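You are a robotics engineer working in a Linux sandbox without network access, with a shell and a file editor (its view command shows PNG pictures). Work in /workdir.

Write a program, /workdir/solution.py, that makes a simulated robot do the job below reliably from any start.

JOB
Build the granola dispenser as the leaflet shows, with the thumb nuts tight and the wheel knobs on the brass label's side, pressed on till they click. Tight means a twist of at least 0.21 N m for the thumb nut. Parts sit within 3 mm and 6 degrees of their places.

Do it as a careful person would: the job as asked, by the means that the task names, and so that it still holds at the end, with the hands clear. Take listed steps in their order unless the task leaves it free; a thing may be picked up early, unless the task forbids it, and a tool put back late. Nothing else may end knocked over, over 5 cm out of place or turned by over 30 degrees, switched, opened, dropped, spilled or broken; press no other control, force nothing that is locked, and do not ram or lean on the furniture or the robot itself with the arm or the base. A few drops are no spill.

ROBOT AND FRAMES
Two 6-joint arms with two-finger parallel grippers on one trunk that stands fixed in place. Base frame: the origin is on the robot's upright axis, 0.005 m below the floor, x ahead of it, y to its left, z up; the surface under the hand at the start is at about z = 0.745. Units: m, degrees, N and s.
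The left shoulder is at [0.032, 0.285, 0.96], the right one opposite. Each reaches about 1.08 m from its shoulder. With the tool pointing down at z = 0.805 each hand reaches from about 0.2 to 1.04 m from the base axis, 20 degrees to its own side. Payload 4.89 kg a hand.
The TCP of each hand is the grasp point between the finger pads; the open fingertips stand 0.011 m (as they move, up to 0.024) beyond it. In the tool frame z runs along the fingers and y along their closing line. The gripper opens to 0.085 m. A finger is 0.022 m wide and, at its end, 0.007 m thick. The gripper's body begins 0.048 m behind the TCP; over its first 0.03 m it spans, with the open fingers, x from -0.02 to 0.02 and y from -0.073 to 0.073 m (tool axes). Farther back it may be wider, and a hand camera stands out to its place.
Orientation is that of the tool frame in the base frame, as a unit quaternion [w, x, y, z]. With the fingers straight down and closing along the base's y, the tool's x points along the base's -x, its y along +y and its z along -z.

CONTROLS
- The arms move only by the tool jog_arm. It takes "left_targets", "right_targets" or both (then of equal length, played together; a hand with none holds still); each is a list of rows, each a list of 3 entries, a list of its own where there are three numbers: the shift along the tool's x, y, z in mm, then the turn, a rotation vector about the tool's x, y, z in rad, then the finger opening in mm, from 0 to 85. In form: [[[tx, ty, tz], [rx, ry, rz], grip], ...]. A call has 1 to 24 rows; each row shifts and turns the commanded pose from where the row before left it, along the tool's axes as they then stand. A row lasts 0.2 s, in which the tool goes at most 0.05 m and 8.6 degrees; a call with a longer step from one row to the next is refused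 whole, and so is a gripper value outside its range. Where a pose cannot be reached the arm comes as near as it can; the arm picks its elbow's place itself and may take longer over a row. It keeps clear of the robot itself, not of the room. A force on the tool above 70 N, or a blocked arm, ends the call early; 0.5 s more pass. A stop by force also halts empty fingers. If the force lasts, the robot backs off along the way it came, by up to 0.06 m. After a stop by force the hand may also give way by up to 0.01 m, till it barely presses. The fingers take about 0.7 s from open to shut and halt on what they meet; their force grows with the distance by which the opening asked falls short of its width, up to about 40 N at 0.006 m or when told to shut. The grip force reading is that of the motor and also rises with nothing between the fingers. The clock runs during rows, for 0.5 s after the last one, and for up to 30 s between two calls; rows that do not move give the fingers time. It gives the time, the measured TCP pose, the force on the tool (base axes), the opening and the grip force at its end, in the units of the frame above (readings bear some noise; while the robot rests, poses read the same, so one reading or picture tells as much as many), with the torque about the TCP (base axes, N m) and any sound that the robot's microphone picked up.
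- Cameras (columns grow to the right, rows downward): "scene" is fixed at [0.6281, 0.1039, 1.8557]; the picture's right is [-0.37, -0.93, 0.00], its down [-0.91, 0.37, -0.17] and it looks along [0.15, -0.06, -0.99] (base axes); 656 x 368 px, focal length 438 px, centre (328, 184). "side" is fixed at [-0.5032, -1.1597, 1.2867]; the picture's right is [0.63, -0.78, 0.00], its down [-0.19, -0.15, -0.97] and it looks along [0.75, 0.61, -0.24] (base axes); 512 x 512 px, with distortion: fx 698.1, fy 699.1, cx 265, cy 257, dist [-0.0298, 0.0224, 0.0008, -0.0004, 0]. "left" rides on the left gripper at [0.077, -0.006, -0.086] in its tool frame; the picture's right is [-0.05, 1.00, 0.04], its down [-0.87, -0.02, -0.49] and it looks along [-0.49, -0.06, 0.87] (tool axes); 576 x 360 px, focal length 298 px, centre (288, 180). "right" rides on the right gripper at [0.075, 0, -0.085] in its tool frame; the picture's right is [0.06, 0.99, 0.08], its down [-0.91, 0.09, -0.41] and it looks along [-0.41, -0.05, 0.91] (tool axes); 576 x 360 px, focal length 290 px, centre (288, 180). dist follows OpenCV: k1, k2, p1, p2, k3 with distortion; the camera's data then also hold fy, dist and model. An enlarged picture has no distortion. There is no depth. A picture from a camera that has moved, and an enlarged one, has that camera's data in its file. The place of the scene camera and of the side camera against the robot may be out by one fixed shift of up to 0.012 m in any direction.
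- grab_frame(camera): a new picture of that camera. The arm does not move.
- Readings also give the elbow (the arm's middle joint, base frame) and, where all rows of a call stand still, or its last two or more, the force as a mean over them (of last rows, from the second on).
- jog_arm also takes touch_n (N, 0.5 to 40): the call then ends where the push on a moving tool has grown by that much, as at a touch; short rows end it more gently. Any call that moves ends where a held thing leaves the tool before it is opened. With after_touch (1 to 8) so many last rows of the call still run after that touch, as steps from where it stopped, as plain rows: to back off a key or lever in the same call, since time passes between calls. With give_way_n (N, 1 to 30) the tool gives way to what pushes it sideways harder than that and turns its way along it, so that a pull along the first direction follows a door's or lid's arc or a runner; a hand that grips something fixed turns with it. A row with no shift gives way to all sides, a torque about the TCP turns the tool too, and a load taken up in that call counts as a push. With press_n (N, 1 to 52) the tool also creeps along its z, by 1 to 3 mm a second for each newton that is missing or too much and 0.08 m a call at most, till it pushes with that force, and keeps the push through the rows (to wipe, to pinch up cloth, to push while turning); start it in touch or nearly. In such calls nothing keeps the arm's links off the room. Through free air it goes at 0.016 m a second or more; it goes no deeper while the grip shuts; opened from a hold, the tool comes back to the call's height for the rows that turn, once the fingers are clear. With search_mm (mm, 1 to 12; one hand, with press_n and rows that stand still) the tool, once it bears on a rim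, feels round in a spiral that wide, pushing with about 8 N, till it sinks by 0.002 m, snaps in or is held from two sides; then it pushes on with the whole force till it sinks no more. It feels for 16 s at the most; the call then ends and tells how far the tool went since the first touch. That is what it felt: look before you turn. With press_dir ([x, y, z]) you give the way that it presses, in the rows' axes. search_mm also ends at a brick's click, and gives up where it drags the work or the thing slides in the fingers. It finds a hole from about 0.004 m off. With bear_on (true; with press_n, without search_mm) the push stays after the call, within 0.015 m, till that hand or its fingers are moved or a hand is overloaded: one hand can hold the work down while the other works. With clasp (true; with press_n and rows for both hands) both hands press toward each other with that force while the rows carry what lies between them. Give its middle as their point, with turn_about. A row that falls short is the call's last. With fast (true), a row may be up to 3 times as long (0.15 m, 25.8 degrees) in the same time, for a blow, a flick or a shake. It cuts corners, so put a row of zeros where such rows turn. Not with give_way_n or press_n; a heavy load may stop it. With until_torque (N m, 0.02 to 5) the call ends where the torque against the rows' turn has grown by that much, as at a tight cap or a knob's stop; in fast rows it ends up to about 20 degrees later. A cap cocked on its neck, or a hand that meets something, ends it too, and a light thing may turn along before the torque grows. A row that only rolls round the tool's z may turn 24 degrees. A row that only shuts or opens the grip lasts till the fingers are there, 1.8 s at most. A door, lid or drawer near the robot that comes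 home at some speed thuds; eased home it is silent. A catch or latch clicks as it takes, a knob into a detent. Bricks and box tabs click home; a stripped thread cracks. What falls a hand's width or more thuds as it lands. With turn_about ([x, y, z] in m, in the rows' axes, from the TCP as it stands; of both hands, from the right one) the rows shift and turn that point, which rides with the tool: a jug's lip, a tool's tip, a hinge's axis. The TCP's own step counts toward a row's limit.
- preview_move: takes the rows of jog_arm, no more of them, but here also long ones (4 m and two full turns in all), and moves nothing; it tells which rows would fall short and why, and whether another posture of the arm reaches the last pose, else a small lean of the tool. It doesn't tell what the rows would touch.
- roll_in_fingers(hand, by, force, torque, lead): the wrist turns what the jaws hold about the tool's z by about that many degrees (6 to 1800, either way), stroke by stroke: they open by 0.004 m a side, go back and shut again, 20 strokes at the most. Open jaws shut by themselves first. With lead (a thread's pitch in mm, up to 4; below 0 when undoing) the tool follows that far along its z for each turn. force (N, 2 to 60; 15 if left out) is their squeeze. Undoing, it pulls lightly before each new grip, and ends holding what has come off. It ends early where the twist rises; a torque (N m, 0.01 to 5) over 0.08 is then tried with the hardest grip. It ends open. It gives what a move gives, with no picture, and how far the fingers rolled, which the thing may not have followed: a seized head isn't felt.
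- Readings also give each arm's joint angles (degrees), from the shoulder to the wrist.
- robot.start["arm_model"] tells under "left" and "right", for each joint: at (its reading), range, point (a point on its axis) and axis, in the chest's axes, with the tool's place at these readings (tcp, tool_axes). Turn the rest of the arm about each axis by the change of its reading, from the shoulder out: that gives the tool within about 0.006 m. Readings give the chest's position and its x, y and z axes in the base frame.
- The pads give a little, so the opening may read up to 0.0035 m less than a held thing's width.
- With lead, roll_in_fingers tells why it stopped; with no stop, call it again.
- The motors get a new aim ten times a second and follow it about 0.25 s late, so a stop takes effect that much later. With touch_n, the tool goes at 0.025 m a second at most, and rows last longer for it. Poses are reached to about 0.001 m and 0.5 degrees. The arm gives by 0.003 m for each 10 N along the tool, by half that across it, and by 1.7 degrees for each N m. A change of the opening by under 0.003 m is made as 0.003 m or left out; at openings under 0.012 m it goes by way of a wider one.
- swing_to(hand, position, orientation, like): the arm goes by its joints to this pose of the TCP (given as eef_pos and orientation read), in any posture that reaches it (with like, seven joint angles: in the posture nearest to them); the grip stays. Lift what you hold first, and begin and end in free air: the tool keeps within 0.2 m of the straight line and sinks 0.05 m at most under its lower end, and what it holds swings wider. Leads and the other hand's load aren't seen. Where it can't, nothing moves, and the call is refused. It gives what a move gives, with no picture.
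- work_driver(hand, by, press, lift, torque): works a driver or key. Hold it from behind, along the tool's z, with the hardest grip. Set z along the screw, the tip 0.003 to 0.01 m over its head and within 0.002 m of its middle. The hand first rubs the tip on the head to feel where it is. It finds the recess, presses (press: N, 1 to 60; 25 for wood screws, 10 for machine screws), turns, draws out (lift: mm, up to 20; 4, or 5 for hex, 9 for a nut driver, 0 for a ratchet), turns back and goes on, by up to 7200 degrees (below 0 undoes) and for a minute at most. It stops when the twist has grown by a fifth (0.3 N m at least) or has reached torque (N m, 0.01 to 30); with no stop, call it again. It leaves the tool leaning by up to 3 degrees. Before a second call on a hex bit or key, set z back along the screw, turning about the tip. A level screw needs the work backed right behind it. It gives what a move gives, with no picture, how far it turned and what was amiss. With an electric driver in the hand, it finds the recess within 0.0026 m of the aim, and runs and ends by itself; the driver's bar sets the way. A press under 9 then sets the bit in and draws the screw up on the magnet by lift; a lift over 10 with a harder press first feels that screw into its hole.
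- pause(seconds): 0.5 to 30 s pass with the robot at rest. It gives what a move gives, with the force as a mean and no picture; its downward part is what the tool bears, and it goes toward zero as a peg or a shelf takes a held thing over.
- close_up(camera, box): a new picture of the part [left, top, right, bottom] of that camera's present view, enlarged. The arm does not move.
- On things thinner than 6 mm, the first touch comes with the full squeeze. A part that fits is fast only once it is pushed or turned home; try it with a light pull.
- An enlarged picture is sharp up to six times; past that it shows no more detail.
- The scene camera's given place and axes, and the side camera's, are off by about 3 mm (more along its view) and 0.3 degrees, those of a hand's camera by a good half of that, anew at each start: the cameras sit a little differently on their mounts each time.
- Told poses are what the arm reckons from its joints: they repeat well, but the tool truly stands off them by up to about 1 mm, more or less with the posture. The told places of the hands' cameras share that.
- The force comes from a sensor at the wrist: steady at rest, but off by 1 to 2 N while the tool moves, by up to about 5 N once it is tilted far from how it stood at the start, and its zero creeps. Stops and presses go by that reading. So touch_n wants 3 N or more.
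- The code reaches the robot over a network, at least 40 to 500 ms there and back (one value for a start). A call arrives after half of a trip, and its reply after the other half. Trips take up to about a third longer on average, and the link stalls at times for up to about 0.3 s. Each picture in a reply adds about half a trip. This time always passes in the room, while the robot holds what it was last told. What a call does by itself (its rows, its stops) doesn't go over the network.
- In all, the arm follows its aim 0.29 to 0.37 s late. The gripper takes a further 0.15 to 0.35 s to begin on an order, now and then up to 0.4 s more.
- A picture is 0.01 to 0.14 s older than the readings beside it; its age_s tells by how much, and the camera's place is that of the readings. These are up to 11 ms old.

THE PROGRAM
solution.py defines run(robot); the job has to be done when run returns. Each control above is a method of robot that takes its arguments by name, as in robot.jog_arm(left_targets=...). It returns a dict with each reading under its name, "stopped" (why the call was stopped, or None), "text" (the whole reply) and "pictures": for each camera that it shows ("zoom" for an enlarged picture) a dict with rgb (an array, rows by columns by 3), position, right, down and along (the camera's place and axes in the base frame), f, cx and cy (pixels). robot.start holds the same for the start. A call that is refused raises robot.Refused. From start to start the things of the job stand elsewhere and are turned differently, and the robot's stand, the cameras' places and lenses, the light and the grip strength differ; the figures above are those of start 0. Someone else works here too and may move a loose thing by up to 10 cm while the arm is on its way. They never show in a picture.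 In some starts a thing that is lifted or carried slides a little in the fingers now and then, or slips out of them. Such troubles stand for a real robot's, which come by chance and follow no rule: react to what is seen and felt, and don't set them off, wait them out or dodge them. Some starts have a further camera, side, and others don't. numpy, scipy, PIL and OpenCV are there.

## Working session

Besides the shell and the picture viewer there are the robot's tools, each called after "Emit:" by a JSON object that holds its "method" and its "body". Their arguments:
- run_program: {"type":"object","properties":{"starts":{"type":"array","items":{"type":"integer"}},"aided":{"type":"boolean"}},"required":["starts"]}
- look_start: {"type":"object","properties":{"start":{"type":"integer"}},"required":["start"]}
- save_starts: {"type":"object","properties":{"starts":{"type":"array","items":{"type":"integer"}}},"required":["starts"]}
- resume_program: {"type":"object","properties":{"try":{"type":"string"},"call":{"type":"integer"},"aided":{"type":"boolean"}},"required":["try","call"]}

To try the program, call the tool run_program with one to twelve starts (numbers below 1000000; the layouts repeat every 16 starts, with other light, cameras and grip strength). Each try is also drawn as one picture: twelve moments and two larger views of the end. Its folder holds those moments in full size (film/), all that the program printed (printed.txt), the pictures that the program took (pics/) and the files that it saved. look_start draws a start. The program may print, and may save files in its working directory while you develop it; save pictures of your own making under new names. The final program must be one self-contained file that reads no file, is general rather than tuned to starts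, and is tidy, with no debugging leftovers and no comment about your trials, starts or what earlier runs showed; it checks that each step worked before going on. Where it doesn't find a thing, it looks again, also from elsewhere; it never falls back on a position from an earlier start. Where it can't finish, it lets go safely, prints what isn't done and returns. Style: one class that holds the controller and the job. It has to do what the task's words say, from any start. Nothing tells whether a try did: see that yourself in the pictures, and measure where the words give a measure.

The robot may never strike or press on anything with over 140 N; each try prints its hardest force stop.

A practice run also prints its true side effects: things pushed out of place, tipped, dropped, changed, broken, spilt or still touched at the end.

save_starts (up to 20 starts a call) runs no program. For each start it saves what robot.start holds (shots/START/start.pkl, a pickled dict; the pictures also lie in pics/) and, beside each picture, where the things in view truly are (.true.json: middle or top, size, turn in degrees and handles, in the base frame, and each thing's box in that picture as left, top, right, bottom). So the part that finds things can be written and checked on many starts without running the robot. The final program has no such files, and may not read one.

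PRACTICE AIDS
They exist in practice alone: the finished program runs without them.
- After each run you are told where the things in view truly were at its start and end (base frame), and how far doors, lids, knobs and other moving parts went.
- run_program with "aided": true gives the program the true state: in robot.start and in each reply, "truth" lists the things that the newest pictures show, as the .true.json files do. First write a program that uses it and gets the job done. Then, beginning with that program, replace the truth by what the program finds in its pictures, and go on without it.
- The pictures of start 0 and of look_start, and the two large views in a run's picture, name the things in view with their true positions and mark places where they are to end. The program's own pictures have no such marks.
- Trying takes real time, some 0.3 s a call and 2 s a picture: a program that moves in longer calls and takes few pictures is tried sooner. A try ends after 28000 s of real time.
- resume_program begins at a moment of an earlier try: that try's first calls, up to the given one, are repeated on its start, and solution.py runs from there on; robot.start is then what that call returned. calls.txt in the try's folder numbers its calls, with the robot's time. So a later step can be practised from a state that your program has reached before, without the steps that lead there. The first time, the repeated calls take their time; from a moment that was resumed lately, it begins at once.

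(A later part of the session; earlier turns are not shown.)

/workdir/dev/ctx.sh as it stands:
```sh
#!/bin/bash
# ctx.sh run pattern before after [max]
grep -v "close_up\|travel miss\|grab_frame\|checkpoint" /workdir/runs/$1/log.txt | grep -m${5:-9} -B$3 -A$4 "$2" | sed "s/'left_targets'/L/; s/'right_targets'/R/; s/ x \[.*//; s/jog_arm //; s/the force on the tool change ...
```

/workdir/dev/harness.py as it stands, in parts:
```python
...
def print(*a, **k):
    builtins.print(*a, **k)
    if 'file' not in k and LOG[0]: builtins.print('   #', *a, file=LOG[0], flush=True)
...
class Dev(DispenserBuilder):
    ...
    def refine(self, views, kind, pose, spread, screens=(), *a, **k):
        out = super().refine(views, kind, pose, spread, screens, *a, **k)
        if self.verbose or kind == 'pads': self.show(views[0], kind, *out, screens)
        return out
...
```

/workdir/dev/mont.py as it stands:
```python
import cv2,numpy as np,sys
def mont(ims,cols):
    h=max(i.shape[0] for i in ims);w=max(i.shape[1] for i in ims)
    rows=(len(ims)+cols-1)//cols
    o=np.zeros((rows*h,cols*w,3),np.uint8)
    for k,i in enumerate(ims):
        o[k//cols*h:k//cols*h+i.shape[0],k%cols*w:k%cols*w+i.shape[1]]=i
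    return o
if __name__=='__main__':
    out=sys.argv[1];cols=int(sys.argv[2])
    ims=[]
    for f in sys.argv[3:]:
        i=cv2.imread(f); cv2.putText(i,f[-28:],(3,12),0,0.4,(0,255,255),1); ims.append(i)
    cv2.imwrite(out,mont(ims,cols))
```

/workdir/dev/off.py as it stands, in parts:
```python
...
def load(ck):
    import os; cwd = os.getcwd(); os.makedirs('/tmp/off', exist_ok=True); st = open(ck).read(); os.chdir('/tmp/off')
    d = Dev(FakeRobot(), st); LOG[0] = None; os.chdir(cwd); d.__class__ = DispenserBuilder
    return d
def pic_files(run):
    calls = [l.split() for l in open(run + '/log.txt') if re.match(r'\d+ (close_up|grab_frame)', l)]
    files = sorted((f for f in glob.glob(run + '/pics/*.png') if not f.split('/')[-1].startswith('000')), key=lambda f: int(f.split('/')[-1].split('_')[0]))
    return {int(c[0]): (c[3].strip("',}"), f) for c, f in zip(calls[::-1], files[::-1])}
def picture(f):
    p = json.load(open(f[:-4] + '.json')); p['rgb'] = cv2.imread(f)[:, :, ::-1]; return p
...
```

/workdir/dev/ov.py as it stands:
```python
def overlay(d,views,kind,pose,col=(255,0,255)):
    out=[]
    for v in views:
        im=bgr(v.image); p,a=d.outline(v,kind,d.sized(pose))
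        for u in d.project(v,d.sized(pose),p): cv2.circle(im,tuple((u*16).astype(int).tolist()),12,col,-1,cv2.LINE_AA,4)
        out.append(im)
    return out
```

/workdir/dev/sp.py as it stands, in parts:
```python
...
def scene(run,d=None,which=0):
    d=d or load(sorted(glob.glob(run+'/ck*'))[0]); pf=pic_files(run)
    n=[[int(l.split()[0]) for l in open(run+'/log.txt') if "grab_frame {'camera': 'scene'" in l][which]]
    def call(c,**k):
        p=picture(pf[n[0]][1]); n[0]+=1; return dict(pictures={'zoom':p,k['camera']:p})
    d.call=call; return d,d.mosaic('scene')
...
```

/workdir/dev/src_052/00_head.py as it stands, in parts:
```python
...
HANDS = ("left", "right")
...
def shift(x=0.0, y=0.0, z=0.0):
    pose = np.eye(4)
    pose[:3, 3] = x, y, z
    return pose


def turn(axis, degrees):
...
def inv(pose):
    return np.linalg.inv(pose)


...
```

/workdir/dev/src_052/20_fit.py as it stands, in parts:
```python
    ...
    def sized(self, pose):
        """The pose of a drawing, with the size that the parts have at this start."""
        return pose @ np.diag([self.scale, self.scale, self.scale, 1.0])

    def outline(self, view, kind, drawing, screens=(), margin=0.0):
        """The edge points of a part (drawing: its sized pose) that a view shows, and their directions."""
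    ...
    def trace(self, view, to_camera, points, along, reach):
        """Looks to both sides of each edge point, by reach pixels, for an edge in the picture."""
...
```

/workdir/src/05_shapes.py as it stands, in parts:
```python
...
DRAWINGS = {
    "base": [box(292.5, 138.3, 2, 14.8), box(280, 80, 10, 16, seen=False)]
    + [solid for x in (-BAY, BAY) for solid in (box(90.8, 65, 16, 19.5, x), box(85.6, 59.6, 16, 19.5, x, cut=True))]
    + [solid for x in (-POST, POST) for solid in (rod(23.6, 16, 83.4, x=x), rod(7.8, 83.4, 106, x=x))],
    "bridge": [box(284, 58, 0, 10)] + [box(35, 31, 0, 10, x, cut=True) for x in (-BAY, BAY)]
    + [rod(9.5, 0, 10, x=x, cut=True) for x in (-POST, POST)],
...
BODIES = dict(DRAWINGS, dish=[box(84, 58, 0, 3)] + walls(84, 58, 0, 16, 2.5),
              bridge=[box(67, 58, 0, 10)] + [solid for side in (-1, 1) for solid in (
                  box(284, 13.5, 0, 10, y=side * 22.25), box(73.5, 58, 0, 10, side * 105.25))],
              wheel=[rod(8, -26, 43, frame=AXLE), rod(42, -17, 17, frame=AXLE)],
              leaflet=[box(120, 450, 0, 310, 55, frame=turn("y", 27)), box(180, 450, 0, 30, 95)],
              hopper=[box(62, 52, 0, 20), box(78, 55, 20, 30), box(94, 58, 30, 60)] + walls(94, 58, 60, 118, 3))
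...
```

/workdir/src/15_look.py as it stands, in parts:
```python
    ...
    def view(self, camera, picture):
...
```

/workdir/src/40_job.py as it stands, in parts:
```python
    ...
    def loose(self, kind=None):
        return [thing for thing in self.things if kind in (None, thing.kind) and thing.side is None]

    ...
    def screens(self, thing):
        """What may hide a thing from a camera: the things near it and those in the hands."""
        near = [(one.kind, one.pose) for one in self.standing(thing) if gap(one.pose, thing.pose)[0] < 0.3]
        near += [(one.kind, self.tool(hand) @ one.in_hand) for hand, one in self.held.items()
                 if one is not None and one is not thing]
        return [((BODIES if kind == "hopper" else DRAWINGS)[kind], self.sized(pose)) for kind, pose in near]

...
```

```bash
cd /workdir && W=190 dev/ctx.sh 057_start134 "other way round" 8 2 3; cat dev/ev.py; cat dev/harness.py
```

```text
   # examined wheel 0.282 3 [742.1 16.5 768.0 | -1.57 -0.32 167.97]
   # plan cost 10.04 left tilt 20 w 0.04 wheel direct False
   # move over wheel 10.04 left tilt 20
494 {L: 24, touch_n: 12} 1301.0 l [0.7348, -0.0175, 0.8551] F[0.8, -0.5, 0.2] w0.0547 g0.0 
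495 {L: 1, touch_n: 12} 1301.9 l [0.7349, -0.0175, 0.8552] F[1.3, -0.6, -0.1] w0.0547 g0.1 
   # fit wheel [496] share 0.82 [742.5 16.3 767.3 | -1.57 -0.32 167.79]
   # fit wheel [496] share 0.85 [742.5 16.3 767.3 | 1.57 0.32 -12.22]
   # look wheel moved [-0.4 0.1 -0.8 | 0.00 -0.01 179.81]
   # Trying again: the wheel lies the other way round.
   # plan cost 8.74 left tilt 0 w 0.008 wheel direct False
   # move over wheel 8.74 left tilt 0
497 {L: 24, touch_n: 12} 1310.3 l [0.7338, -0.0229, 0.8593] F[-0.1, -0.3, 0.0] w0.0218 g0.0 
498 {L: 8, touch_n: 12} 1312.6 l [0.7343, -0.0238, 0.8604] F[-0.6, 0.1, -0.2] w0.0218 g0.0 
   # fit wheel [499] share 0.66 [742.3 17.5 766.9 | 1.57 0.32 -11.95]
   # fit wheel [499] share 0.85 [742.3 17.3 767.0 | -1.57 -0.32 167.99]
   # look wheel moved [-0.4 1.0 -0.2 | 0.00 -0.01 -179.79]
   # Trying again: the wheel lies the other way round.
   # plan cost 10.04 left tilt 20 w 0.04 wheel direct False
   # move over wheel 10.04 left tilt 20
500 {L: 24, touch_n: 12} 1321.1 l [0.735, -0.0183, 0.8558] F[1.0, -0.7, -0.1] w0.0547 g0.1 
501 {L: 8, touch_n: 12} 1323.4 l [0.7354, -0.0165, 0.8548] F[1.5, -0.8, 0.0] w0.0547 g0.1 
   # fit wheel [502] share 0.86 [742.3 16.3 767.2 | -1.57 -0.32 167.79]
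   # fit wheel [502] share 0.88 [742.3 16.3 767.2 | 1.57 0.32 -12.21]
   # look wheel moved [-0.2 1.0 0.2 | -0.00 -0.01 179.80]
   # Trying again: the wheel lies the other way round.
   # plan cost 8.74 left tilt 0 w 0.008 wheel direct False
   # move over wheel 8.74 left tilt 0
exec(open('/workdir/dev/off.py').read())
exec(open('/workdir/dev/ov.py').read())
cv2.setNumThreads(1)
def pose_of(a,b):
    P=shift(*np.array(a.split(),float)/1000); P[:3,:3]=Rotation.from_euler('xyz',np.array(b.split(),float),degrees=True).as_matrix(); return P
def events(run):
    run='/workdir/runs/'+run
    pf=pic_files(run); shots=[]; n=0; w={'left':.085,'right':.085}
    for l in open(run+'/log.txt'):
        m=re.match(r'(\d+) (\w+)',l)
        if m:
            n=int(m[1])
            if m[2] in('close_up','grab_frame'): shots.append(n)
            m=re.search(r' ([lr]) \[.* w([0-9.]+) g',l)
            if m: w['left' if m[1]=='l' else 'right']=float(m[2])
        m=re.search(r'# examined (\w+) (\S+) (\d) \[(.*)\|(.*)\]',l)
        if m and int(m[3])>1:
            al=sorted(glob.glob(run+'/ck*')); cks=[c for c in al if int(c[-8:-4])<n] or al[:1]
            yield SimpleNamespace(n=n,kind=m[1],ev=float(m[2]),pose=pose_of(m[4],m[5]),pics=[pf[s] for s in shots[-int(m[3]):]],ck=cks[-1],w=dict(w))
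def stage(e):
    d=load(e.ck)
    for h in HANDS: d.state[h+'_gripper_width']=e.w[h]
    d.things=[t for t in d.things if t.kind!=e.kind or t.side is not None]
    return d,[d.view(c,picture(f)) for c,f in e.pics]


# ---- development harness ----
import pickle, time, base64, zlib, os
np.set_printoptions(precision=2, suppress=True, linewidth=170)
KINDS = {'granola dispenser base':'base','bridge plate':'bridge','crumb dish':'dish','thumb nut':'nut','granola chute':'chute','portion wheel':'wheel','wheel knob':'knob','granola hopper':'hopper','hopper lid':'lid'}
STD = ('time_s','eef_pos','orientation','ft_force','moment','gripper_width','grasp_force','joint angles','elbow','chest ','mean force','joints allow')
class Proxy:
    def __init__(s, robot, n0=0):
        s.r = robot; s.start = robot.start; s.Refused = robot.Refused; s.n = n0; s.log = open('log.txt', 'w'); s.rec = []; s.truth = None
    def __getattr__(s, name):
        def f(**kw):
            s.n += 1
            try: r = getattr(s.r, name)(**kw)
            except s.Refused as e:
                print(s.n, name, 'REFUSED', e, file=s.log, flush=True); raise
            if r.get('pictures') and r.get('truth'): s.truth = r['truth']
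            hs = [h for h in HANDS if h + '_targets' in kw or kw.get('hand') == h]
            d = {k: (len(v) if k.endswith('targets') else (np.round(v, 2).tolist() if isinstance(v, (list, float)) else v)) for k, v in kw.items()}
            extra = ' | '.join(l for l in r['text'].split('\n') if not any(k in l for k in STD))
            print(s.n, name, d, r.get('time_s', ''), *[f"{h[0]} {r[h+'_eef_pos']} F{r[h+'_ft_force']} M{r[h+'_moment']} w{r[h+'_gripper_width']} g{r[h+'_grasp_force']}" for h in hs if h + '_eef_pos' in r], extra, file=s.log, flush=True)
            return r
        return f
def wrap(degrees, period=360.0):
    return (degrees + period / 2) % period - period / 2


def pp(T):
    return f"[{T[0,3]*1000:.1f} {T[1,3]*1000:.1f} {T[2,3]*1000:.1f} | " + ' '.join(f'{a:.2f}' for a in Rotation.from_matrix(T[:3,:3]).as_euler('xyz', degrees=True)) + ']'
import builtins, warnings
warnings.filterwarnings('ignore')
LOG = [None]
def print(*a, **k):
    builtins.print(*a, **k)
    if 'file' not in k and LOG[0]: builtins.print('   #', *a, file=LOG[0], flush=True)
def note(*a):
    if LOG[0]: builtins.print('   #', *a, file=LOG[0], flush=True)
class Dev(DispenserBuilder):
    def __init__(self, robot, state=None):
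        if state:
            self.__dict__.update(pickle.loads(zlib.decompress(base64.b64decode(state))))
            for l in self.lenses.values(): l['rgb'] = np.zeros(l['rgb'])
            self.robot = Proxy(robot, self.ncall)
            if getattr(self, 'backdrop', None) is not None: self.backdrop = cv2.imdecode(self.backdrop, 1).astype(np.float32)
            self.edges = {kind: creases(shape, 1.6 * MM) for kind, shape in DRAWINGS.items()}
            self.corners = {kind: creases(shape, 7 * MM)[0] for kind, shape in BODIES.items()}
            LOG[0] = self.robot.log
        else:
            p = Proxy(robot); LOG[0] = p.log
            super().__init__(p)
        self.nfit = 0
    def checkpoint(self, tag):
        d = {k: v for k, v in self.__dict__.items() if k not in ('robot', 'edges', 'corners', 'survey', 'read_label')}
        d['state'] = {k: v for k, v in self.state.items() if k not in ('pictures', 'truth')}
        d['lenses'] = {c: dict(l, rgb=l['rgb'].shape) for c, l in self.lenses.items()}
        d['ncall'] = self.robot.n
        if self.backdrop is not None: d['backdrop'] = cv2.imencode('.jpg', self.backdrop.round().astype(np.uint8), [1, 90])[1]
        open(f'ck_{self.robot.n:04d}.txt', 'wb').write(base64.b64encode(zlib.compress(pickle.dumps(d))))
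        note('checkpoint', self.robot.n, tag)
    def snap(self, camera, points=None):
        v = super().snap(camera, points); v.n = self.robot.n; return v
    verbose = False
    def refine(self, views, kind, pose, spread, screens=(), *a, **k):
        out = super().refine(views, kind, pose, spread, screens, *a, **k)
        if self.verbose or kind == 'pads': self.show(views[0], kind, *out, screens)
        return out
    def locate(self, view, kind, pose, reach, swing, screens=(), **k):
        out = super().locate(view, kind, pose, reach, swing, screens, **k)
        if hasattr(view, 'n'):
            pickle.dump((view.n, kind, pose, reach, swing, [(next(i for i, s in enumerate([*DRAWINGS.values(), *BODIES.values()]) if s is sh), P) for sh, P in screens], k, view.pose, [P for _, P in view.screens], [self.width(h) for h in HANDS], out), open('looks.pkl', 'ab'))
            self.show(view, kind, out[0], out[1], screens)
        return out
    def look_in_hand(self, hand):
        self.verbose = True
        try: super().look_in_hand(hand)
        finally: self.verbose = False
    def show(self, v, kind, pose, share, screens):
        T = inv(v.pose) @ self.sized(pose); im = np.clip(v.image[:, :, ::-1], 0, 255).astype(np.uint8).copy()
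        p, a = self.outline(v, kind, v.pose @ T, screens)
        for u in self.pixels(v, carry(T, p))[::2]: cv2.circle(im, tuple((u * 16).astype(int).tolist()), 12, (255, 0, 255), -1, cv2.LINE_AA, 4)
        cv2.putText(im, f'{kind} {share:.2f}', (3, 28), 0, 0.5, (0, 255, 255), 1)
        self.nfit += 1
        cv2.imwrite(f'f_{v.n:04d}_{self.nfit:03d}_{kind}.jpg', im)
        note('fit', kind, [v.n], 'share %.2f' % share, pp(pose))
    def from_truth(self, truth):
        self.things = []
        base = [t for t in truth if 'base' in t['name']][0]
        self.table = base['foot_top_z'][0]; self.scale = base['size'][0] / 0.294
        for t in truth:
            k = KINDS[t['name']]
            P = shift(*t['centre'][:2], self.table) @ turn('z', t['yaw']) @ self.at(0, 8.8 if k == 'wheel' else 0, RESTING[k])
            self.things.append(SimpleNamespace(kind=k, pose=P, side=0 if k == 'base' else None, lost=False, in_hand=None))
    def find_true(self, thing):
        for h in HANDS: self.park(h)
        truth = self.call('grab_frame', camera='scene')['truth']
        t = min((t for t in truth if KINDS[t['name']] == thing.kind), key=lambda t: np.linalg.norm(t['centre'][:2] - thing.pose[:2, 3]))
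        print('  refound', t, 'was', pp(thing.pose))
        thing.pose = shift(*t['centre'][:2], self.table) @ turn('z', t['yaw']) @ self.at(0, 8.8 if thing.kind == 'wheel' else 0, RESTING[thing.kind]); thing.lost = False
```

```bash
cd /workdir && ls runs/057_start134/f_049[69]* && python3 - <<'E'
import cv2,glob,numpy as np
fs=sorted(glob.glob('runs/057_start134/f_049[69]*'))
ims=[cv2.imread(f) for f in fs]
cv2.imwrite('v/w134.png',np.vstack([np.hstack(ims[:2]),np.hstack(ims[2:4])]))
E
```

```text
runs/057_start134/f_0496_077_wheel.jpg
runs/057_start134/f_0496_078_wheel.jpg
runs/057_start134/f_0499_079_wheel.jpg
runs/057_start134/f_0499_080_wheel.jpg
```

View /workdir/v/w134.png

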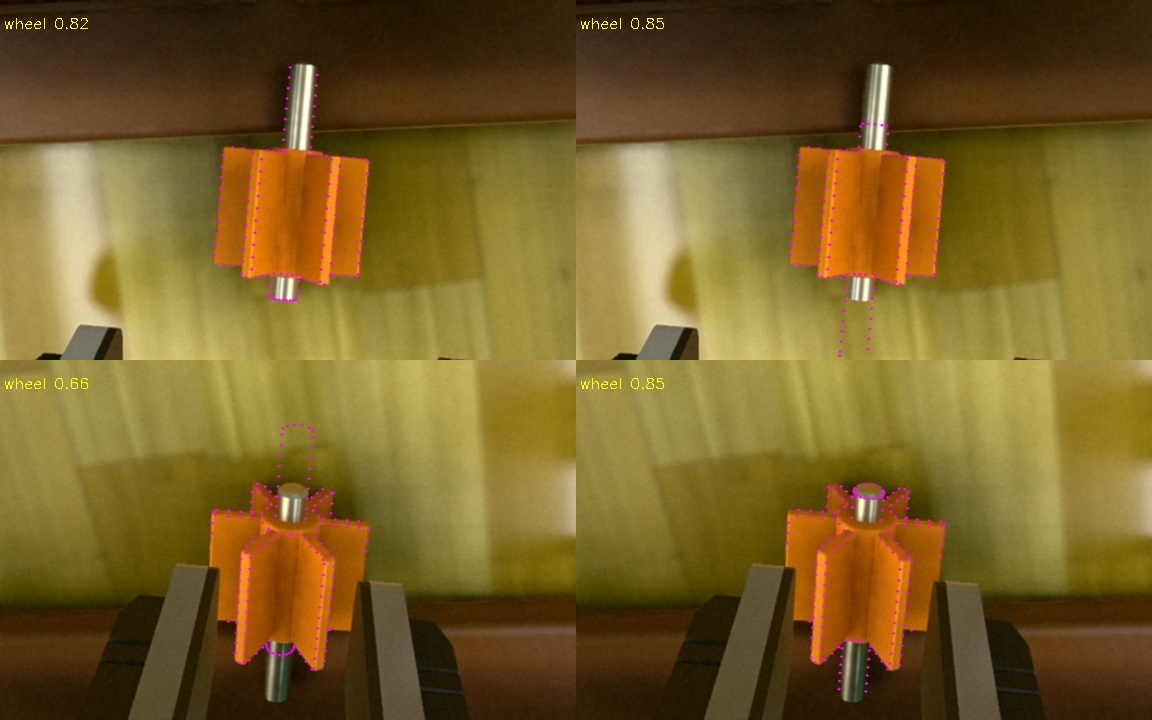

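```bash
cd /workdir && cat dev/off.py; cat dev/hs.py; ls dev; ls runs | wc -l
```

```text
"""offline access to the program's code and a run's pictures"""
import glob, json, re, sys
src = ''.join(open(f).read() for f in sorted(glob.glob('/workdir/src/*.py'))) + open('/workdir/dev/harness.py').read()
exec(compile(src, 'prog', 'exec'))
class Refused(Exception): pass
class FakeRobot:
    start = {}; Refused = Exception
def load(ck):
    import os; cwd = os.getcwd(); os.makedirs('/tmp/off', exist_ok=True); st = open(ck).read(); os.chdir('/tmp/off')
    d = Dev(FakeRobot(), st); LOG[0] = None; os.chdir(cwd); d.__class__ = DispenserBuilder
    return d
def pic_files(run):
    calls = [l.split() for l in open(run + '/log.txt') if re.match(r'\d+ (close_up|grab_frame)', l)]
    files = sorted((f for f in glob.glob(run + '/pics/*.png') if not f.split('/')[-1].startswith('000')), key=lambda f: int(f.split('/')[-1].split('_')[0]))
    return {int(c[0]): (c[3].strip("',}"), f) for c, f in zip(calls[::-1], files[::-1])}
def picture(f):
    p = json.load(open(f[:-4] + '.json')); p['rgb'] = cv2.imread(f)[:, :, ::-1]; return p
def survey(run):
    S = pickle.load(open(run + '/survey.pkl', 'rb')); d = load(sorted(glob.glob(run + '/ck*'))[0]); d.from_truth(S['truth'])
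    V = {k: SimpleNamespace(**dict(v, levels={}, image=cv2.imdecode(v['image'], 1).astype(np.float32))) for k, v in S['views'].items()}
    return d, V
def bgr(im): return np.clip(im[:, :, ::-1], 0, 255).astype(np.uint8).copy()
sys.path.insert(0, '/workdir/dev')
from mont import mont
DispenserBuilder.from_truth = Dev.from_truth
def unpack(v): return SimpleNamespace(**dict(v, levels={}, image=cv2.imdecode(v['image'], 1).astype(np.float32)))
def drop(run):
    S = pickle.load(open(run + '/drop.pkl', 'rb')); d = load(sorted(glob.glob(run + '/ck*'))[-1])
    return d, S
"""scene-camera suspects for fallen hoppers, and survey margins of upright ones"""
exec(open('/workdir/dev/ev.py').read())
exec(open('/workdir/dev/sp.py').read().split("if __name__")[0].split('\n',1)[1])
OUT=[]
def note(*a):
    if a[0]=='suspect': OUT.append(a[1])
K=sys.argv[1]
for run in sys.argv[2:]:
    R='/workdir/runs/'+run
    scenes=[int(l.split()[0]) for l in open(R+'/log.txt') if "grab_frame {'camera': 'scene'" in l]; done=set(); seen=[]
    for e in events(run):
        w=max([i for i,n in enumerate(scenes) if n<e.n],default=None)
        if e.kind!=K or w in done or not(e.ev>.15 and e.ev<1 or e.ev>{'hopper':400,'chute':400}.get(K,120)) or any(gap(e.pose,p)[0]<.005 for p in seen): continue
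        done.add(w); seen.append(e.pose); d=load(e.ck); d,V=scene(R,d,w)
        if getattr(d,'backdrop',None) is None: continue
        L=d.loose(K); sh=[d.locate(V,K,t.pose,.005,3,d.screens(t),coarse=1.5)[1] for t in L]; t=L[int(np.argmin(sh))]; t.lost=True; t.pose=e.pose
        p,m=d.spot(V,K); OUT.clear(); S=list(itertools.islice(d.suspects(V,t),3))
        f=lambda p:'%d/%d'%(np.linalg.norm(d.middle(K,p)-d.middle(K,e.pose))*1000,angle_between(p[:3,2],e.pose[:3,2]))
        builtins.print(run,e.n,'tilt',round(angle_between(e.pose[:3,2],UP)),'spot %.2f'%m,p is not None and f(p),'| suspects',[f(p) for p in S],[float(x) for x in OUT[:3]],flush=True)
br.py
bt.py
c1.py
ctx.sh
dims.py
dims2.py
drop.py
dz.py
ed.py
ev.py
ex.py
ex2.py
exs.py
final.sh
final_038.py
fing.py
full.py
g.py
g1.py
g2.py
g3.py
g4.py
g5.py
g6.py
geo.py
gr.py
harness.py
hs.py
hts.py
ih.py
ins.py
j1.py
k2.py
kall.sh
kin.py
lay.pkl
lg.sh
lib0.py
me.py
mk.sh
mont.py
off.py
ortho.py
ov.py
p1.py
p2.py
p3.py
p4.py
pics.py
probe0.py
r.py
reach.py
ri.py
ri2.py
rmap.py
sab.py
sall.sh
shares.py
sizes.py
sm.py
sp.py
sp2.py
src_033
src_034pre
src_037
src_038
src_052
stable.py
su.py
su2.py
sum.sh
syn.py
t.py
tr.py
tri.py
167
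```

```bash
cd /workdir && cat dev/shares.py | head -30; cat > dev/wf.py <<'E'
"""which way round: margins of share and of edge strength in recorded wheel looks"""
exec(open('/workdir/dev/ev.py').read())
def looks(R):
    f=open(R+'/looks.pkl','rb')
    while True:
        try: yield pickle.load(f)
        except EOFError: return
def lookview(d,pf,L):
    n,kind,pose,reach,swing,scr,k,vpose,vs,w,out=L
    for h,x in zip(HANDS,w): d.state[h+'_gripper_width']=x
    v=d.view(pf[n][0],picture(pf[n][1])); v.pose=vpose
    return v,[([*DRAWINGS.values(),*BODIES.values()][i],P) for i,P in scr]
if __name__=='__main__':
  for R in sys.argv[1:]:
    try: LL=[L for L in looks(R) if L[1]=='wheel']; d=load(sorted(glob.glob(R+'/ck*'))[-1]); pf=pic_files(R)
    except Exception as e: continue
    for a,b in zip(LL,LL[1:]):
        if a[0]==b[0] and a[0] in pf:
            v,scr=lookview(d,pf,a); r=[]
            for L in (a,b):
                D=d.sized(L[-1][0]); w=d.trace(v,inv(v.pose)@D,*d.outline(v,'wheel',D,scr),1.5)[2]
                r+=[L[-1][1],(w-.25).sum()/len(d.edges['wheel'][0]),w.mean()]
            builtins.print(R[5:],a[0],'share %.2f ev %.3f mean %.3f'%tuple(np.array(r[:3])-r[3:]),flush=True)
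E
timeout 550 python3 dev/wf.py runs/03[78]* runs/05* > /tmp/wf; sort -k4 -n /tmp/wf | head -40; wc -l /tmp/wf
```

```text
import sys,re,glob,collections
D=collections.defaultdict(list)
for f in sorted(glob.glob(f'/workdir/runs/{sys.argv[1]}*/log.txt')):
    L=open(f).read().split('\n'); st=re.search(r'start(\d+)',f)[1]
    for i,l in enumerate(L[:-3]):
        m=re.search(r'fit (\w+) \[(\d+)\] share (\S+) \[\S+ \S+ (\S+)',l)
        if not m: continue
        if 'look' in L[i+1]:
            nxt=' '.join(L[i+2:i+6])
            tag='placed' if 'result' in L[i+2] else 'bearer' if 'in hand' in nxt else 'lost' if 'Trying' in nxt else 'look'
        elif 'in hand' in L[i+1]: tag='hand'
        else: continue
        D[m[1],tag].append((float(m[3]),st,m[2]))
for k in sorted(D):
    v=sorted(D[k],reverse=k[1]=='lost'); print(*k,len(v),'med',v[len(v)//2][0],' '.join('%.2f(%s:%s)'%x for x in v[:4]))
037_start114 403 share -0.26 ev -0.049 mean -0.112
037_start107 254 share -0.22 ev -0.061 mean -0.131
057_start134 499 share -0.19 ev -0.041 mean -0.068
057_start134 505 share -0.18 ev -0.043 mean -0.070
057_start134 496 share -0.02 ev 0.026 mean 0.036
057_start137 338 share -0.02 ev 0.051 mean 0.084
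057_start134 502 share -0.01 ev 0.026 mean 0.024
057_start136 331 share 0.01 ev 0.044 mean 0.077
037_start109 267 share 0.04 ev 0.030 mean 0.042
052_start117 262 share 0.06 ev 0.037 mean 0.061
057_start137 367 share 0.10 ev 0.045 mean 0.063
037_start104 257 share 0.11 ev 0.048 mean 0.103
037_start110 304 share 0.13 ev 0.051 mean 0.104
057_start134 436 share 0.13 ev 0.050 mean 0.108
057_start137 404 share 0.13 ev 0.057 mean 0.112
057_start136 366 share 0.14 ev 0.051 mean 0.112
037_start105 328 share 0.15 ev 0.043 mean 0.064
037_start108 264 share 0.15 ev 0.056 mean 0.114
037_start109 279 share 0.15 ev 0.048 mean 0.112
037_start111 252 share 0.16 ev 0.055 mean 0.120
037_start114 386 share 0.16 ev 0.053 mean 0.103
052_start115 263 share 0.16 ev 0.046 mean 0.100
052_start127 294 share 0.17 ev 0.091 mean 0.191
052_start128 290 share 0.17 ev 0.059 mean 0.128
057_start132 406 share 0.17 ev 0.056 mean 0.109
057_start133 261 share 0.17 ev 0.042 mean 0.096
037_start103 187 share 0.19 ev 0.059 mean 0.131
037_start107 273 share 0.19 ev 0.052 mean 0.110
037_start109 246 share 0.19 ev 0.064 mean 0.141
037_start112 337 share 0.19 ev 0.064 mean 0.130
037_start114 405 share 0.19 ev 0.052 mean 0.117
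052_start129 288 share 0.19 ev 0.049 mean 0.110
037_start104 237 share 0.20 ev 0.056 mean 0.130
037_start111 230 share 0.20 ev 0.064 mean 0.139
052_start119 209 share 0.20 ev 0.050 mean 0.114
052_start129 321 share 0.20 ev 0.048 mean 0.112
057_start134 460 share 0.20 ev 0.052 mean 0.112
037_start105 311 share 0.21 ev 0.065 mean 0.134
037_start105 339 share 0.21 ev 0.057 mean 0.116
037_start108 247 share 0.21 ev 0.054 mean 0.113
61 /tmp/wf
```

```bash
cd /workdir && cat dev/sp.py | head -30; cat dev/ed.py; cat > dev/wf2.py <<'E'
exec(open('/workdir/dev/ev.py').read())
exec(open('/workdir/dev/sp.py').read().split("if __name__")[0].split('\n',1)[1])
for R in sys.argv[1:]:
    d=load(sorted(glob.glob(R+'/ck*'))[0]); d,V=scene(R,d,1)
    o=[]
    for t in d.loose('wheel'):
        r=[]
        for flip in (0,180):
            scr=d.screens(t); p,s=d.refine([V],'wheel',t.pose@turn('z',flip),(3,3,2,.05,.05,3),scr,shift(*t.pose[:3,3]),(4,3,2,1.5))
            D=d.sized(p); w=d.trace(V,inv(V.pose)@D,*d.outline(V,'wheel',D,scr),1.5)[2]; r+=[s,(w-.25).sum()/len(d.edges['wheel'][0])]
        o.append('share %5.2f ev %6.3f'%tuple(np.array(r[:2])-r[2:]))
    builtins.print(R[5:],*o,sep=' | ',flush=True)
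E
timeout 550 python3 dev/wf2.py runs/037* runs/052* runs/057*
```

```text
exec(open('/workdir/dev/off.py').read())
cv2.setNumThreads(1)
def scene(run,d=None,which=0):
    d=d or load(sorted(glob.glob(run+'/ck*'))[0]); pf=pic_files(run)
    n=[[int(l.split()[0]) for l in open(run+'/log.txt') if "grab_frame {'camera': 'scene'" in l][which]]
    def call(c,**k):
        p=picture(pf[n[0]][1]); n[0]+=1; return dict(pictures={'zoom':p,k['camera']:p})
    d.call=call; return d,d.mosaic('scene')
def colour(d,view,kind,pose):
    half=COLOURS[kind][0]
    points = np.array([(a, b, 1) for a, b in itertools.product((-1, 0, 1), repeat=2) if a or b]) * half * MM
    r,g,b = np.median(d.sample(view.image, d.pixels(view, carry(inv(view.pose) @ d.sized(pose), points))), 0); t=r+g+b
    return (r-b)/(t+30),(g-r)/(t+30),t/3
if __name__=='__main__':
  C={}
  for run in sorted(sum((glob.glob('/workdir/runs/'+a) for a in sys.argv[1:]),[])):
    if not glob.glob(run+'/ck*'): continue
    d,V=scene(run)
    for t in d.things:
        if t.kind in COLOURS:
            c=colour(d,V,t.kind,t.pose); C.setdefault(t.kind,[]).append(c)
            if not d.coloured(V,t.kind,t.pose): print(run[-11:],t.kind,np.array(c))
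  for k,v in C.items(): print(k,np.min(v,0),np.max(v,0),COLOURS[k][1:])
def sub(path, old, new, count=1):
    p='/workdir/'+path; s=open(p).read()
    assert old in s, ('missing', old[:60])
    assert count!=1 or s.count(old)==1, ('ambiguous', old[:60])
    open(p,'w').write(s.replace(old,new))
def between(path, a, b, new):
    p='/workdir/'+path; s=open(p).read()
    i=s.index(a); j=s.index(b,i+1) if b else len(s)
    open(p,'w').write(s[:i]+new+s[j:])
037_start103 | share  0.02 ev  0.046 | share  0.02 ev  0.052
037_start104 | share  0.04 ev  0.031 | share  0.03 ev  0.048
037_start105 | share  0.15 ev  0.065 | share  0.11 ev  0.053
037_start106 | share  0.08 ev  0.048 | share  0.07 ev  0.051
037_start107 | share  0.05 ev  0.041 | share  0.01 ev -0.043
037_start108 | share  0.12 ev  0.059 | share  0.06 ev  0.045
037_start109 | share  0.11 ev  0.045 | share -0.03 ev  0.026
037_start110 | share  0.08 ev  0.051 | share  0.06 ev  0.052
037_start111 | share  0.07 ev  0.042 | share  0.09 ev  0.054
037_start112 | share  0.09 ev  0.050 | share  0.14 ev  0.070
037_start113 | share  0.07 ev  0.052 | share  0.23 ev  0.054
037_start114 | share  0.17 ev  0.057 | share  0.01 ev -0.032
052_start115 | share  0.08 ev  0.044 | share  0.02 ev  0.039
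052_start117 | share  0.05 ev  0.043 | share  0.08 ev  0.043
052_start119 | share  0.06 ev  0.061 | share  0.09 ev  0.049
052_start127 | share  0.08 ev  0.045 | share -0.00 ev  0.049
052_start128 | share  0.07 ev  0.044 | share  0.08 ev  0.051
052_start129 | share  0.06 ev  0.048 | share  0.14 ev  0.056
057_start130 | share  0.09 ev  0.049 | share  0.03 ev -0.032
057_start131 | share  0.06 ev  0.052 | share  0.05 ev  0.053
057_start132 | share  0.19 ev  0.040 | share  0.07 ev  0.036
057_start133 | share  0.07 ev  0.047 | share  0.05 ev  0.037
057_start134 | share  0.09 ev  0.063 | share  0.02 ev  0.056
057_start135 | share  0.07 ev  0.049 | share  0.10 ev  0.046
057_start136 | share  0.08 ev  0.049 | share  0.04 ev  0.051
057_start137 | share  0.08 ev  0.050 | share  0.09 ev  0.036
```

```bash
cd /workdir && W=200 dev/ctx.sh 057_start134 "fingers missed the nut" 12 1 2; W=200 dev/ctx.sh 057_start131 "fingers missed the dish" 12 1 1
```

```text
262 {L: 13, touch_n: 12} 665.5 l [0.7663, 0.2131, 0.9282] F[1.7, -0.2, 0.2] w0.0 g33.2 
   # rests [np.float64(0.146), np.float64(0.018), np.float64(0.013), np.float64(0.222)]
   # examined nut 0.222 3 [800.1 237.1 763.8 | -179.71 -0.07 -0.00]
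   # plan cost 20.31 left tilt -45 w 0.029 nut direct False
   # move over nut 20.31 left tilt -45
264 {L: 16, touch_n: 12} 681.9 l [0.7435, 0.2695, 0.8321] F[0.4, -1.0, 2.3] w0.0432 g0.0 
   # fit nut [265] share 0.65 [800.5 236.6 763.7 | 179.72 -0.08 150.03]
   # look nut moved [-0.6 -0.2 0.1 | 0.00 0.00 -0.03]
266 {L: 3} 683.7 l [0.765, 0.2565, 0.8066] F[0.2, -1.2, 1.4] w0.0432 g0.0 
267 {L: 10, touch_n: 5} 686.3 l [0.7888, 0.2429, 0.7807] F[0.0, -0.9, 3.2] w0.0432 g0.1 stopped in row 10: TOUCH
268 pause {seconds: 0.5} 687.4 
269 {L: 7} 689.6 l [0.7437, 0.2685, 0.8319] F[0.3, -0.9, 1.3] w0.0432 g0.0 
   # Trying again: the fingers missed the nut.
270 {L: 24} 695.2 l [0.3267, 0.75, 1.0673] F[0.3, -0.8, 0.0] w0.0432 g0.0 
--
294 {L: 13, touch_n: 12} 717.1 l [0.766, 0.2134, 0.9288] F[2.2, 0.3, 0.9] w0.0432 g0.1 
   # rests [np.float64(0.144), np.float64(0.048), np.float64(0.004), np.float64(0.218)]
   # examined nut 0.218 3 [800.3 237.2 764.2 | -179.72 0.08 -0.03]
   # plan cost 20.1 left tilt -45 w 0.029 nut direct False
   # move over nut 20.1 left tilt -45
296 {L: 16, touch_n: 12} 733.1 l [0.7436, 0.27, 0.8323] F[0.1, -1.3, 2.0] w0.0432 g0.1 
   # fit nut [297] share 0.66 [800.0 236.6 763.9 | 179.80 -0.21 150.01]
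   # look nut moved [-0.1 -0.6 0.3 | 0.00 0.00 -0.03]
298 {L: 3} 734.8 l [0.7642, 0.2558, 0.8069] F[-0.3, -0.6, 1.8] w0.0432 g0.0 
299 {L: 10, touch_n: 5} 737.5 l [0.79, 0.2427, 0.7794] F[-0.6, -0.5, 1.3] w0.0432 g0.0 stopped in row 10: TOUCH
300 pause {seconds: 0.5} 738.6 
301 {L: 7} 740.7 l [0.7433, 0.2692, 0.8325] F[-0.4, -0.8, 1.7] w0.0432 g0.0 
   # Trying again: the fingers missed the nut.
302 {L: 24} 746.3 l [0.3272, 0.7513, 1.0667] F[1.1, 0.0, 0.1] w0.0432 g0.1 
   # look dish moved [0.2 0.2 -0.5 | 0.00 -0.00 -0.11]
   # result [0.2 0.2 -0.5 | 0.00 -0.00 -0.11]
   # STEP add (dish, 1) True 165.1 cpu 36
   # plan cost 0.82 right tilt -20 w 0.058 dish direct True
83 {R: 13} 169.5 r [0.6085, -0.537, 0.9] F[-1.0, -0.2, 0.3] w0.0716 g0.0 
84 {R: 6, touch_n: 12} 173.4 r [0.6069, -0.5363, 0.8347] F[-1.3, -0.2, 0.6] w0.0716 g0.1 
   # fit dish [85] share 0.75 [635.4 -516.5 731.6 | 0.00 0.01 33.24]
   # look dish moved [2.3 0.8 -1.0 | 0.00 0.01 -0.24]
86 {R: 3} 175.4 r [0.6186, -0.5278, 0.8009] F[-1.2, -0.3, 0.6] w0.0716 g0.1 
87 {R: 11, touch_n: 5} 178.2 r [0.6301, -0.5208, 0.7666] F[-1.6, 0.0, 2.1] w0.0716 g0.3 stopped in row 11: TOUCH
88 pause {seconds: 0.5} 179.5 
89 {R: 6} 181.6 r [0.6085, -0.5338, 0.8329] F[-1.2, -0.3, 0.0] w0.0716 g0.1 
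   # Trying again: the fingers missed the dish.
90 {R: 15} 185.5 r [0.2708, -0.7388, 1.0815] F[-0.4, -0.1, 0.6] w0.0716 g0.1 
```

```bash
cd /workdir && W=200 dev/ctx.sh 057_start131 "fingers missed the dish" 0 40 1 | grep -v "close_up"; ls runs/057_start131/f_0085*
```

```text
   # Trying again: the fingers missed the dish.
90 {R: 15} 185.5 r [0.2708, -0.7388, 1.0815] F[-0.4, -0.1, 0.6] w0.0716 g0.1 
91 {R: 3, touch_n: 12} 187.0 r [0.2698, -0.7399, 1.0804] F[-0.3, 0.2, 0.4] w0.0716 g0.1 
   # spot dish 0.44
109 {R: 15} 198.4 r [0.6364, -0.5461, 0.9102] F[-0.4, 0.2, 1.9] w0.0716 g0.1 
110 {R: 3, touch_n: 12} 199.9 r [0.6364, -0.545, 0.9112] F[-0.3, 0.3, 1.5] w0.0716 g0.0 
112 {R: 13, touch_n: 12} 204.7 r [0.6903, -0.6017, 0.9115] F[-0.7, 0.5, 0.0] w0.0716 g0.0 
114 {R: 13, touch_n: 12} 208.6 r [0.639, -0.6169, 0.9109] F[-1.1, -0.6, -0.1] w0.0716 g0.0 
   # rests [np.float64(0.356), np.float64(0.0), np.float64(0.0), np.float64(0.119)]
   # examined dish 0.361 3 [656.3 -580.3 732.5 | -0.17 1.21 34.86]
   # plan cost 1.41 right tilt -20 w 0.058 dish direct True
116 {R: 24} 231.6 r [0.6766, -0.5682, 0.8928] F[0.2, 0.5, 0.5] w0.0716 g0.0 
117 {R: 3} 233.1 r [0.6841, -0.5611, 0.8973] F[0.2, 0.4, 0.8] w0.0716 g0.0 
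118 {R: 6, touch_n: 12} 237.0 r [0.6842, -0.5604, 0.834] F[0.5, 0.9, 1.2] w0.0716 g0.0 
   # fit dish [119] share 0.77 [655.2 -581.1 731.8 | 0.17 -1.21 -145.20]
   # look dish moved [1.3 -0.0 -0.7 | -0.00 0.00 -0.06]
120 {R: 3} 239.0 r [0.6724, -0.5683, 0.8009] F[0.4, 0.8, 1.0] w0.0716 g0.0 
121 {R: 11, touch_n: 5} 242.1 r [0.6589, -0.5778, 0.7587] F[0.5, 0.7, 0.9] w0.0716 g0.1 
   # fit dish [122] share 0.79 [655.6 -581.4 732.3 | 0.17 -1.20 -145.47]
   # look dish moved [-0.2 0.5 0.4 | -0.01 0.01 -0.27]
123 {R: 2} 245.2 r [0.659, -0.5775, 0.759] F[-0.2, 1.6, 4.0] w0.0576 g45.8 
   # width 0.0576 0.05757102798183907
124 {R: 24} 251.7 r [0.8856, -0.2546, 0.8682] F[-1.1, -0.4, 0.2] w0.0576 g45.6 
125 {R: 6, touch_n: 12} 255.6 r [0.8851, -0.2543, 0.8033] F[-1.7, 0.0, 0.4] w0.0576 g45.1 
   # fit base [126] share 0.82 [940.3 -334.5 732.2 | 0.00 0.05 -0.04]
   # look base moved [0.5 -0.3 -0.2 | -0.00 0.01 0.07]
   # fit dish [127] share 0.81 [889.3 -254.5 776.6 | -0.38 0.36 -0.65]
   # fit dish [127] share 0.78 [889.1 -254.5 776.2 | -0.38 1.07 -0.76]
   # in hand change [0.4 -0.0 -0.3 | 0.35 0.30 0.43]
128 {R: 7, touch_n: 12} 261.4 r [0.8851, -0.3353, 0.8041] F[-1.1, -0.2, 0.2] w0.0576 g45.9 
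129 {R: 4} 263.1 r [0.8854, -0.3341, 0.7818] F[-1.3, -0.3, 0.4] w0.0576 g45.2 
   # miss [-0.3 -0.4 -0.5 | -0.16 -0.22 -0.07]
130 {R: 2} 264.4 r [0.8854, -0.3341, 0.782] F[-1.4, -0.3, 0.6] w0.0576 g45.3 
   # miss [-0.3 -0.4 -0.3 | -0.16 -0.22 -0.07]
131 {R: 2} 265.7 r [0.8859, -0.3351, 0.7833] F[-1.2, -0.1, -0.1] w0.0576 g45.3 
   # miss [0.6 0.6 0.7 | 0.24 0.14 0.21]
132 {R: 2} 267.0 r [0.8859, -0.335, 0.782] F[-1.2, -0.3, 0.0] w0.0576 g45.5 
   # at mouth [0.4 -0.4 7.9 | 0.15 -0.14 0.28]
133 {R: 6, touch_n: 6} 269.2 r [0.8861, -0.335, 0.7746] F[-1.3, -0.3, 1.6] w0.0576 g45.7 stopped in row 6: TOUCH
134 pause {seconds: 0.5} 270.4 
   # after descent [0.8 -0.4 0.8 | 0.15 -0.26 0.28]
runs/057_start131/f_0085_012_dish.jpg
```

```bash
cd /workdir && for r in runs/02[89]* runs/033* runs/03[78]* runs/052*; do t=$(grep -h "Trying again\|Not done\|Not clear" $r/printed.txt | cut -c1-70 | sed 's/Trying again: //' | tr '\n' '|'); [ -n "$t" ] && echo "${r:5} $t"; done; cat dev/sab.py dev/full.py
```

```text
028_start70 the wheel slipped out of the fingers.|
028_start71 the fingers missed the dish.|the right arm didn't arrive: stopped in row 11 (right ha|the right arm didn't arrive: stopped in row 11 (right ha|the right arm didn't arrive: stopped in row 13 (right ha|the right arm didn't arrive: stopped in row 12 (right ha|the right arm didn't arrive: stopped in row 13 (right ha|the right arm didn't arrive: stopped in row 15 (right ha|the right arm didn't arrive: stopped in row 14 (right ha|the right arm didn't arrive: stopped in row 14 (right ha|the right arm didn't arrive: stopped in row 14 (right ha|the right arm didn't arrive: stopped in row 14 (right ha|the right arm didn't arrive: stopped in row 14 (right ha|the right arm didn't arrive: stopped in row 15 (right ha|the right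 arm didn't arrive: stopped in row 3 (right han|Not clear of the work: the right arm didn't arrive: stopped in row 3 (|Not done: second dish, bridge, drawing the base near, first nut, secon|
028_start73 the left arm has no clear way.|the left arm has no clear way.|the left arm has no clear way.|Not done: first knob, second knob, making ready for the hoppers, first|
028_start77 the bridge slipped out of the fingers.|the hopper slipped out of the fingers.|
028_start78 the lid slipped out of the fingers.|
028_start79 the fingers missed the bridge.|the wheel lies the other way round.|
028_start81 the fingers missed the dish.|the dish slipped out of the fingers.|the dish slipped out of the fingers.|
029_start72 the nut slipped out of the fingers.|the hopper slipped out of the fingers.|
029_start82 the bridge couldn't be measured.|the bridge couldn't be measured.|the nut slipped out of the fingers.|the hopper slipped out of the fingers.|
029_start83 the bridge doesn't go in.|the fingers missed the bridge.|the bridge doesn't go in.|the bridge doesn't sit well in the fingers.|the bridge doesn't sit well in the fingers.|the bridge doesn't go in.|the bridge doesn't sit well in the fingers.|Not done: bridge, drawing the base near, first nut, second nut, making|
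029_start84 the dish slipped out of the fingers.|the chute slipped out of the fingers.|the wheel lies the other way round.|
029_start85 the fingers missed the chute.|
029_start86 the fingers missed the bridge.|
029_start87 the fingers missed the bridge.|the wheel lies the other way round.|the hopper slipped out of the fingers.|
029_start90 the chute slipped out of the fingers.|no arm can bring a chute to its place.|no arm can bring a chute to its place.|no arm can bring a chute to its place.|Not done: second chute, first wheel, second wheel, first knob, second |
033_start100 the fingers missed the dish.|
033_start101 the wheel lies the other way round.|
033_start102 the fingers missed the chute.|
033_start93 the fingers missed the dish.|the wheel lies the other way round.|the wheel lies the other way round.|
033_start94 the wheel lies the other way round.|the wheel lies the other way round.|
033_start95 the wheel lies the other way round.|the wheel lies the other way round.|
033_start96 the fingers missed the dish.|
033_start97 the knob slipped out of the fingers.|the knob slipped out of the fingers.|the hopper doesn't go in.|the fingers missed the lid.|
033_start98 the wheel lies the other way round.|the wheel lies the other way round.|
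037_start105 the nut slipped out of the fingers.|the nut slipped out of the fingers.|
037_start107 the wheel lies the other way round.|
037_start108 the fingers missed the dish.|
037_start109 the fingers missed the chute.|
037_start110 the fingers missed the nut.|
037_start112 the dish slipped out of the fingers.|the chute slipped out of the fingers.|the fingers missed the knob.|
037_start113 the knob slipped out of the fingers.|
037_start114 the nut slipped out of the fingers.|the nut slipped out of the fingers.|the nut slipped out of the fingers.|the wheel lies the other way round.|
038_start115 the fingers missed the nut.|the nut slipped out of the fingers.|no arm can bring a nut to its place.|a nut is nowhere to be seen.|a nut is nowhere to be seen.|a nut is nowhere to be seen.|Not done: second nut, making ready for the chute, first chute, second |
038_start117 the fingers missed the dish.|the bridge slipped out of the fingers.|the hopper doesn't go in.|the hopper doesn't go in.|
038_start118 the dish slipped out of the fingers.|the fingers missed the knob.|
038_start119 the nut slipped out of the fingers.|the fingers missed the nut.|the chute slipped out of the fingers.|the hopper slipped out of the fingers.|no arm can bring a hopper to its place.|no arm can bring a hopper to its place.|no arm can bring a hopper to its place.|Not done: second hopper, first lid, second lid.|
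038_start121 the fingers missed the chute.|
038_start126 the nut slipped out of the fingers.|
052_start115 the chute isn't where it was.|
052_start127 the hopper slipped out of the fingers.|the hopper isn't where it was.|the hopper slipped out of the fingers.|no arm can bring a hopper to its place.|no arm can bring a hopper to its place.|no arm can bring a hopper to its place.|Not done: first hopper, second hopper, first lid, second lid.|
052_start128 the chute isn't where it was.|
052_start129 the fingers missed the dish.|the wheel slipped out of the fingers.|the knob slipped out of the fingers.|the knob isn't where it was.|a knob is nowhere to be seen.|a knob is nowhere to be seen.|a knob is nowhere to be seen.|Not done: first knob, second knob, making ready for the hopper, first |
class Full(Dev):
    def attempt(self, step, *a):
        ok = super().attempt(step, *a)
        note('STEP', step.__name__, a, ok, self.state['time_s'], 'cpu', round(time.process_time()))
        self.checkpoint(f'{step.__name__} {a}')
        return ok
import random
class Sab(Full):
    """test only: lets parts fall now and then"""
    def jog(self, hand, poses, still=0, **o):
        t = self.held[hand]; poses = list(poses)
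        if t is not None and len(poses) >= 8 and not o and not hasattr(t, 'tried'):
            t.tried = True
            rng = random.Random(int(self.tool(hand)[0, 3] * 1e4))
            if rng.random() < {'nut': .2, 'knob': .25, 'dish': .15, 'lid': .7, 'hopper': .5, 'chute': .3, 'wheel': .35, 'bridge': .15}[t.kind]:
                k = rng.randint(4, min(18, len(poses) - 3))
                super().jog(hand, poses[:k])
                self.held[hand] = None; self.opening[hand] = min(.085, self.width(hand) + .012)
                super().jog(hand, poses[k:k + 3])
                t.pose, t.lost = self.tool(hand) @ t.in_hand, True
                raise RuntimeError(f'TEST drop {t.kind} {t.pose[2, 3] - self.table:.2f}')
        return super().jog(hand, poses, still, **o)
def run(robot):
    d = Sab(robot, STATE)
    if STATE:
        d.survey = d.read_label = lambda: True
        d.survey.__name__ = 'skip'
    d.build()
class Full(Dev):
    def attempt(self, step, *a):
        ok = super().attempt(step, *a)
        note('STEP', step.__name__, a, ok, self.state['time_s'], 'cpu', round(time.process_time()))
        self.checkpoint(f'{step.__name__} {a}')
        return ok
def run(robot):
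    d = Full(robot, STATE)
    if STATE:
        d.survey = d.read_label = lambda: True
        d.survey.__name__ = 'skip'
    d.build()
```

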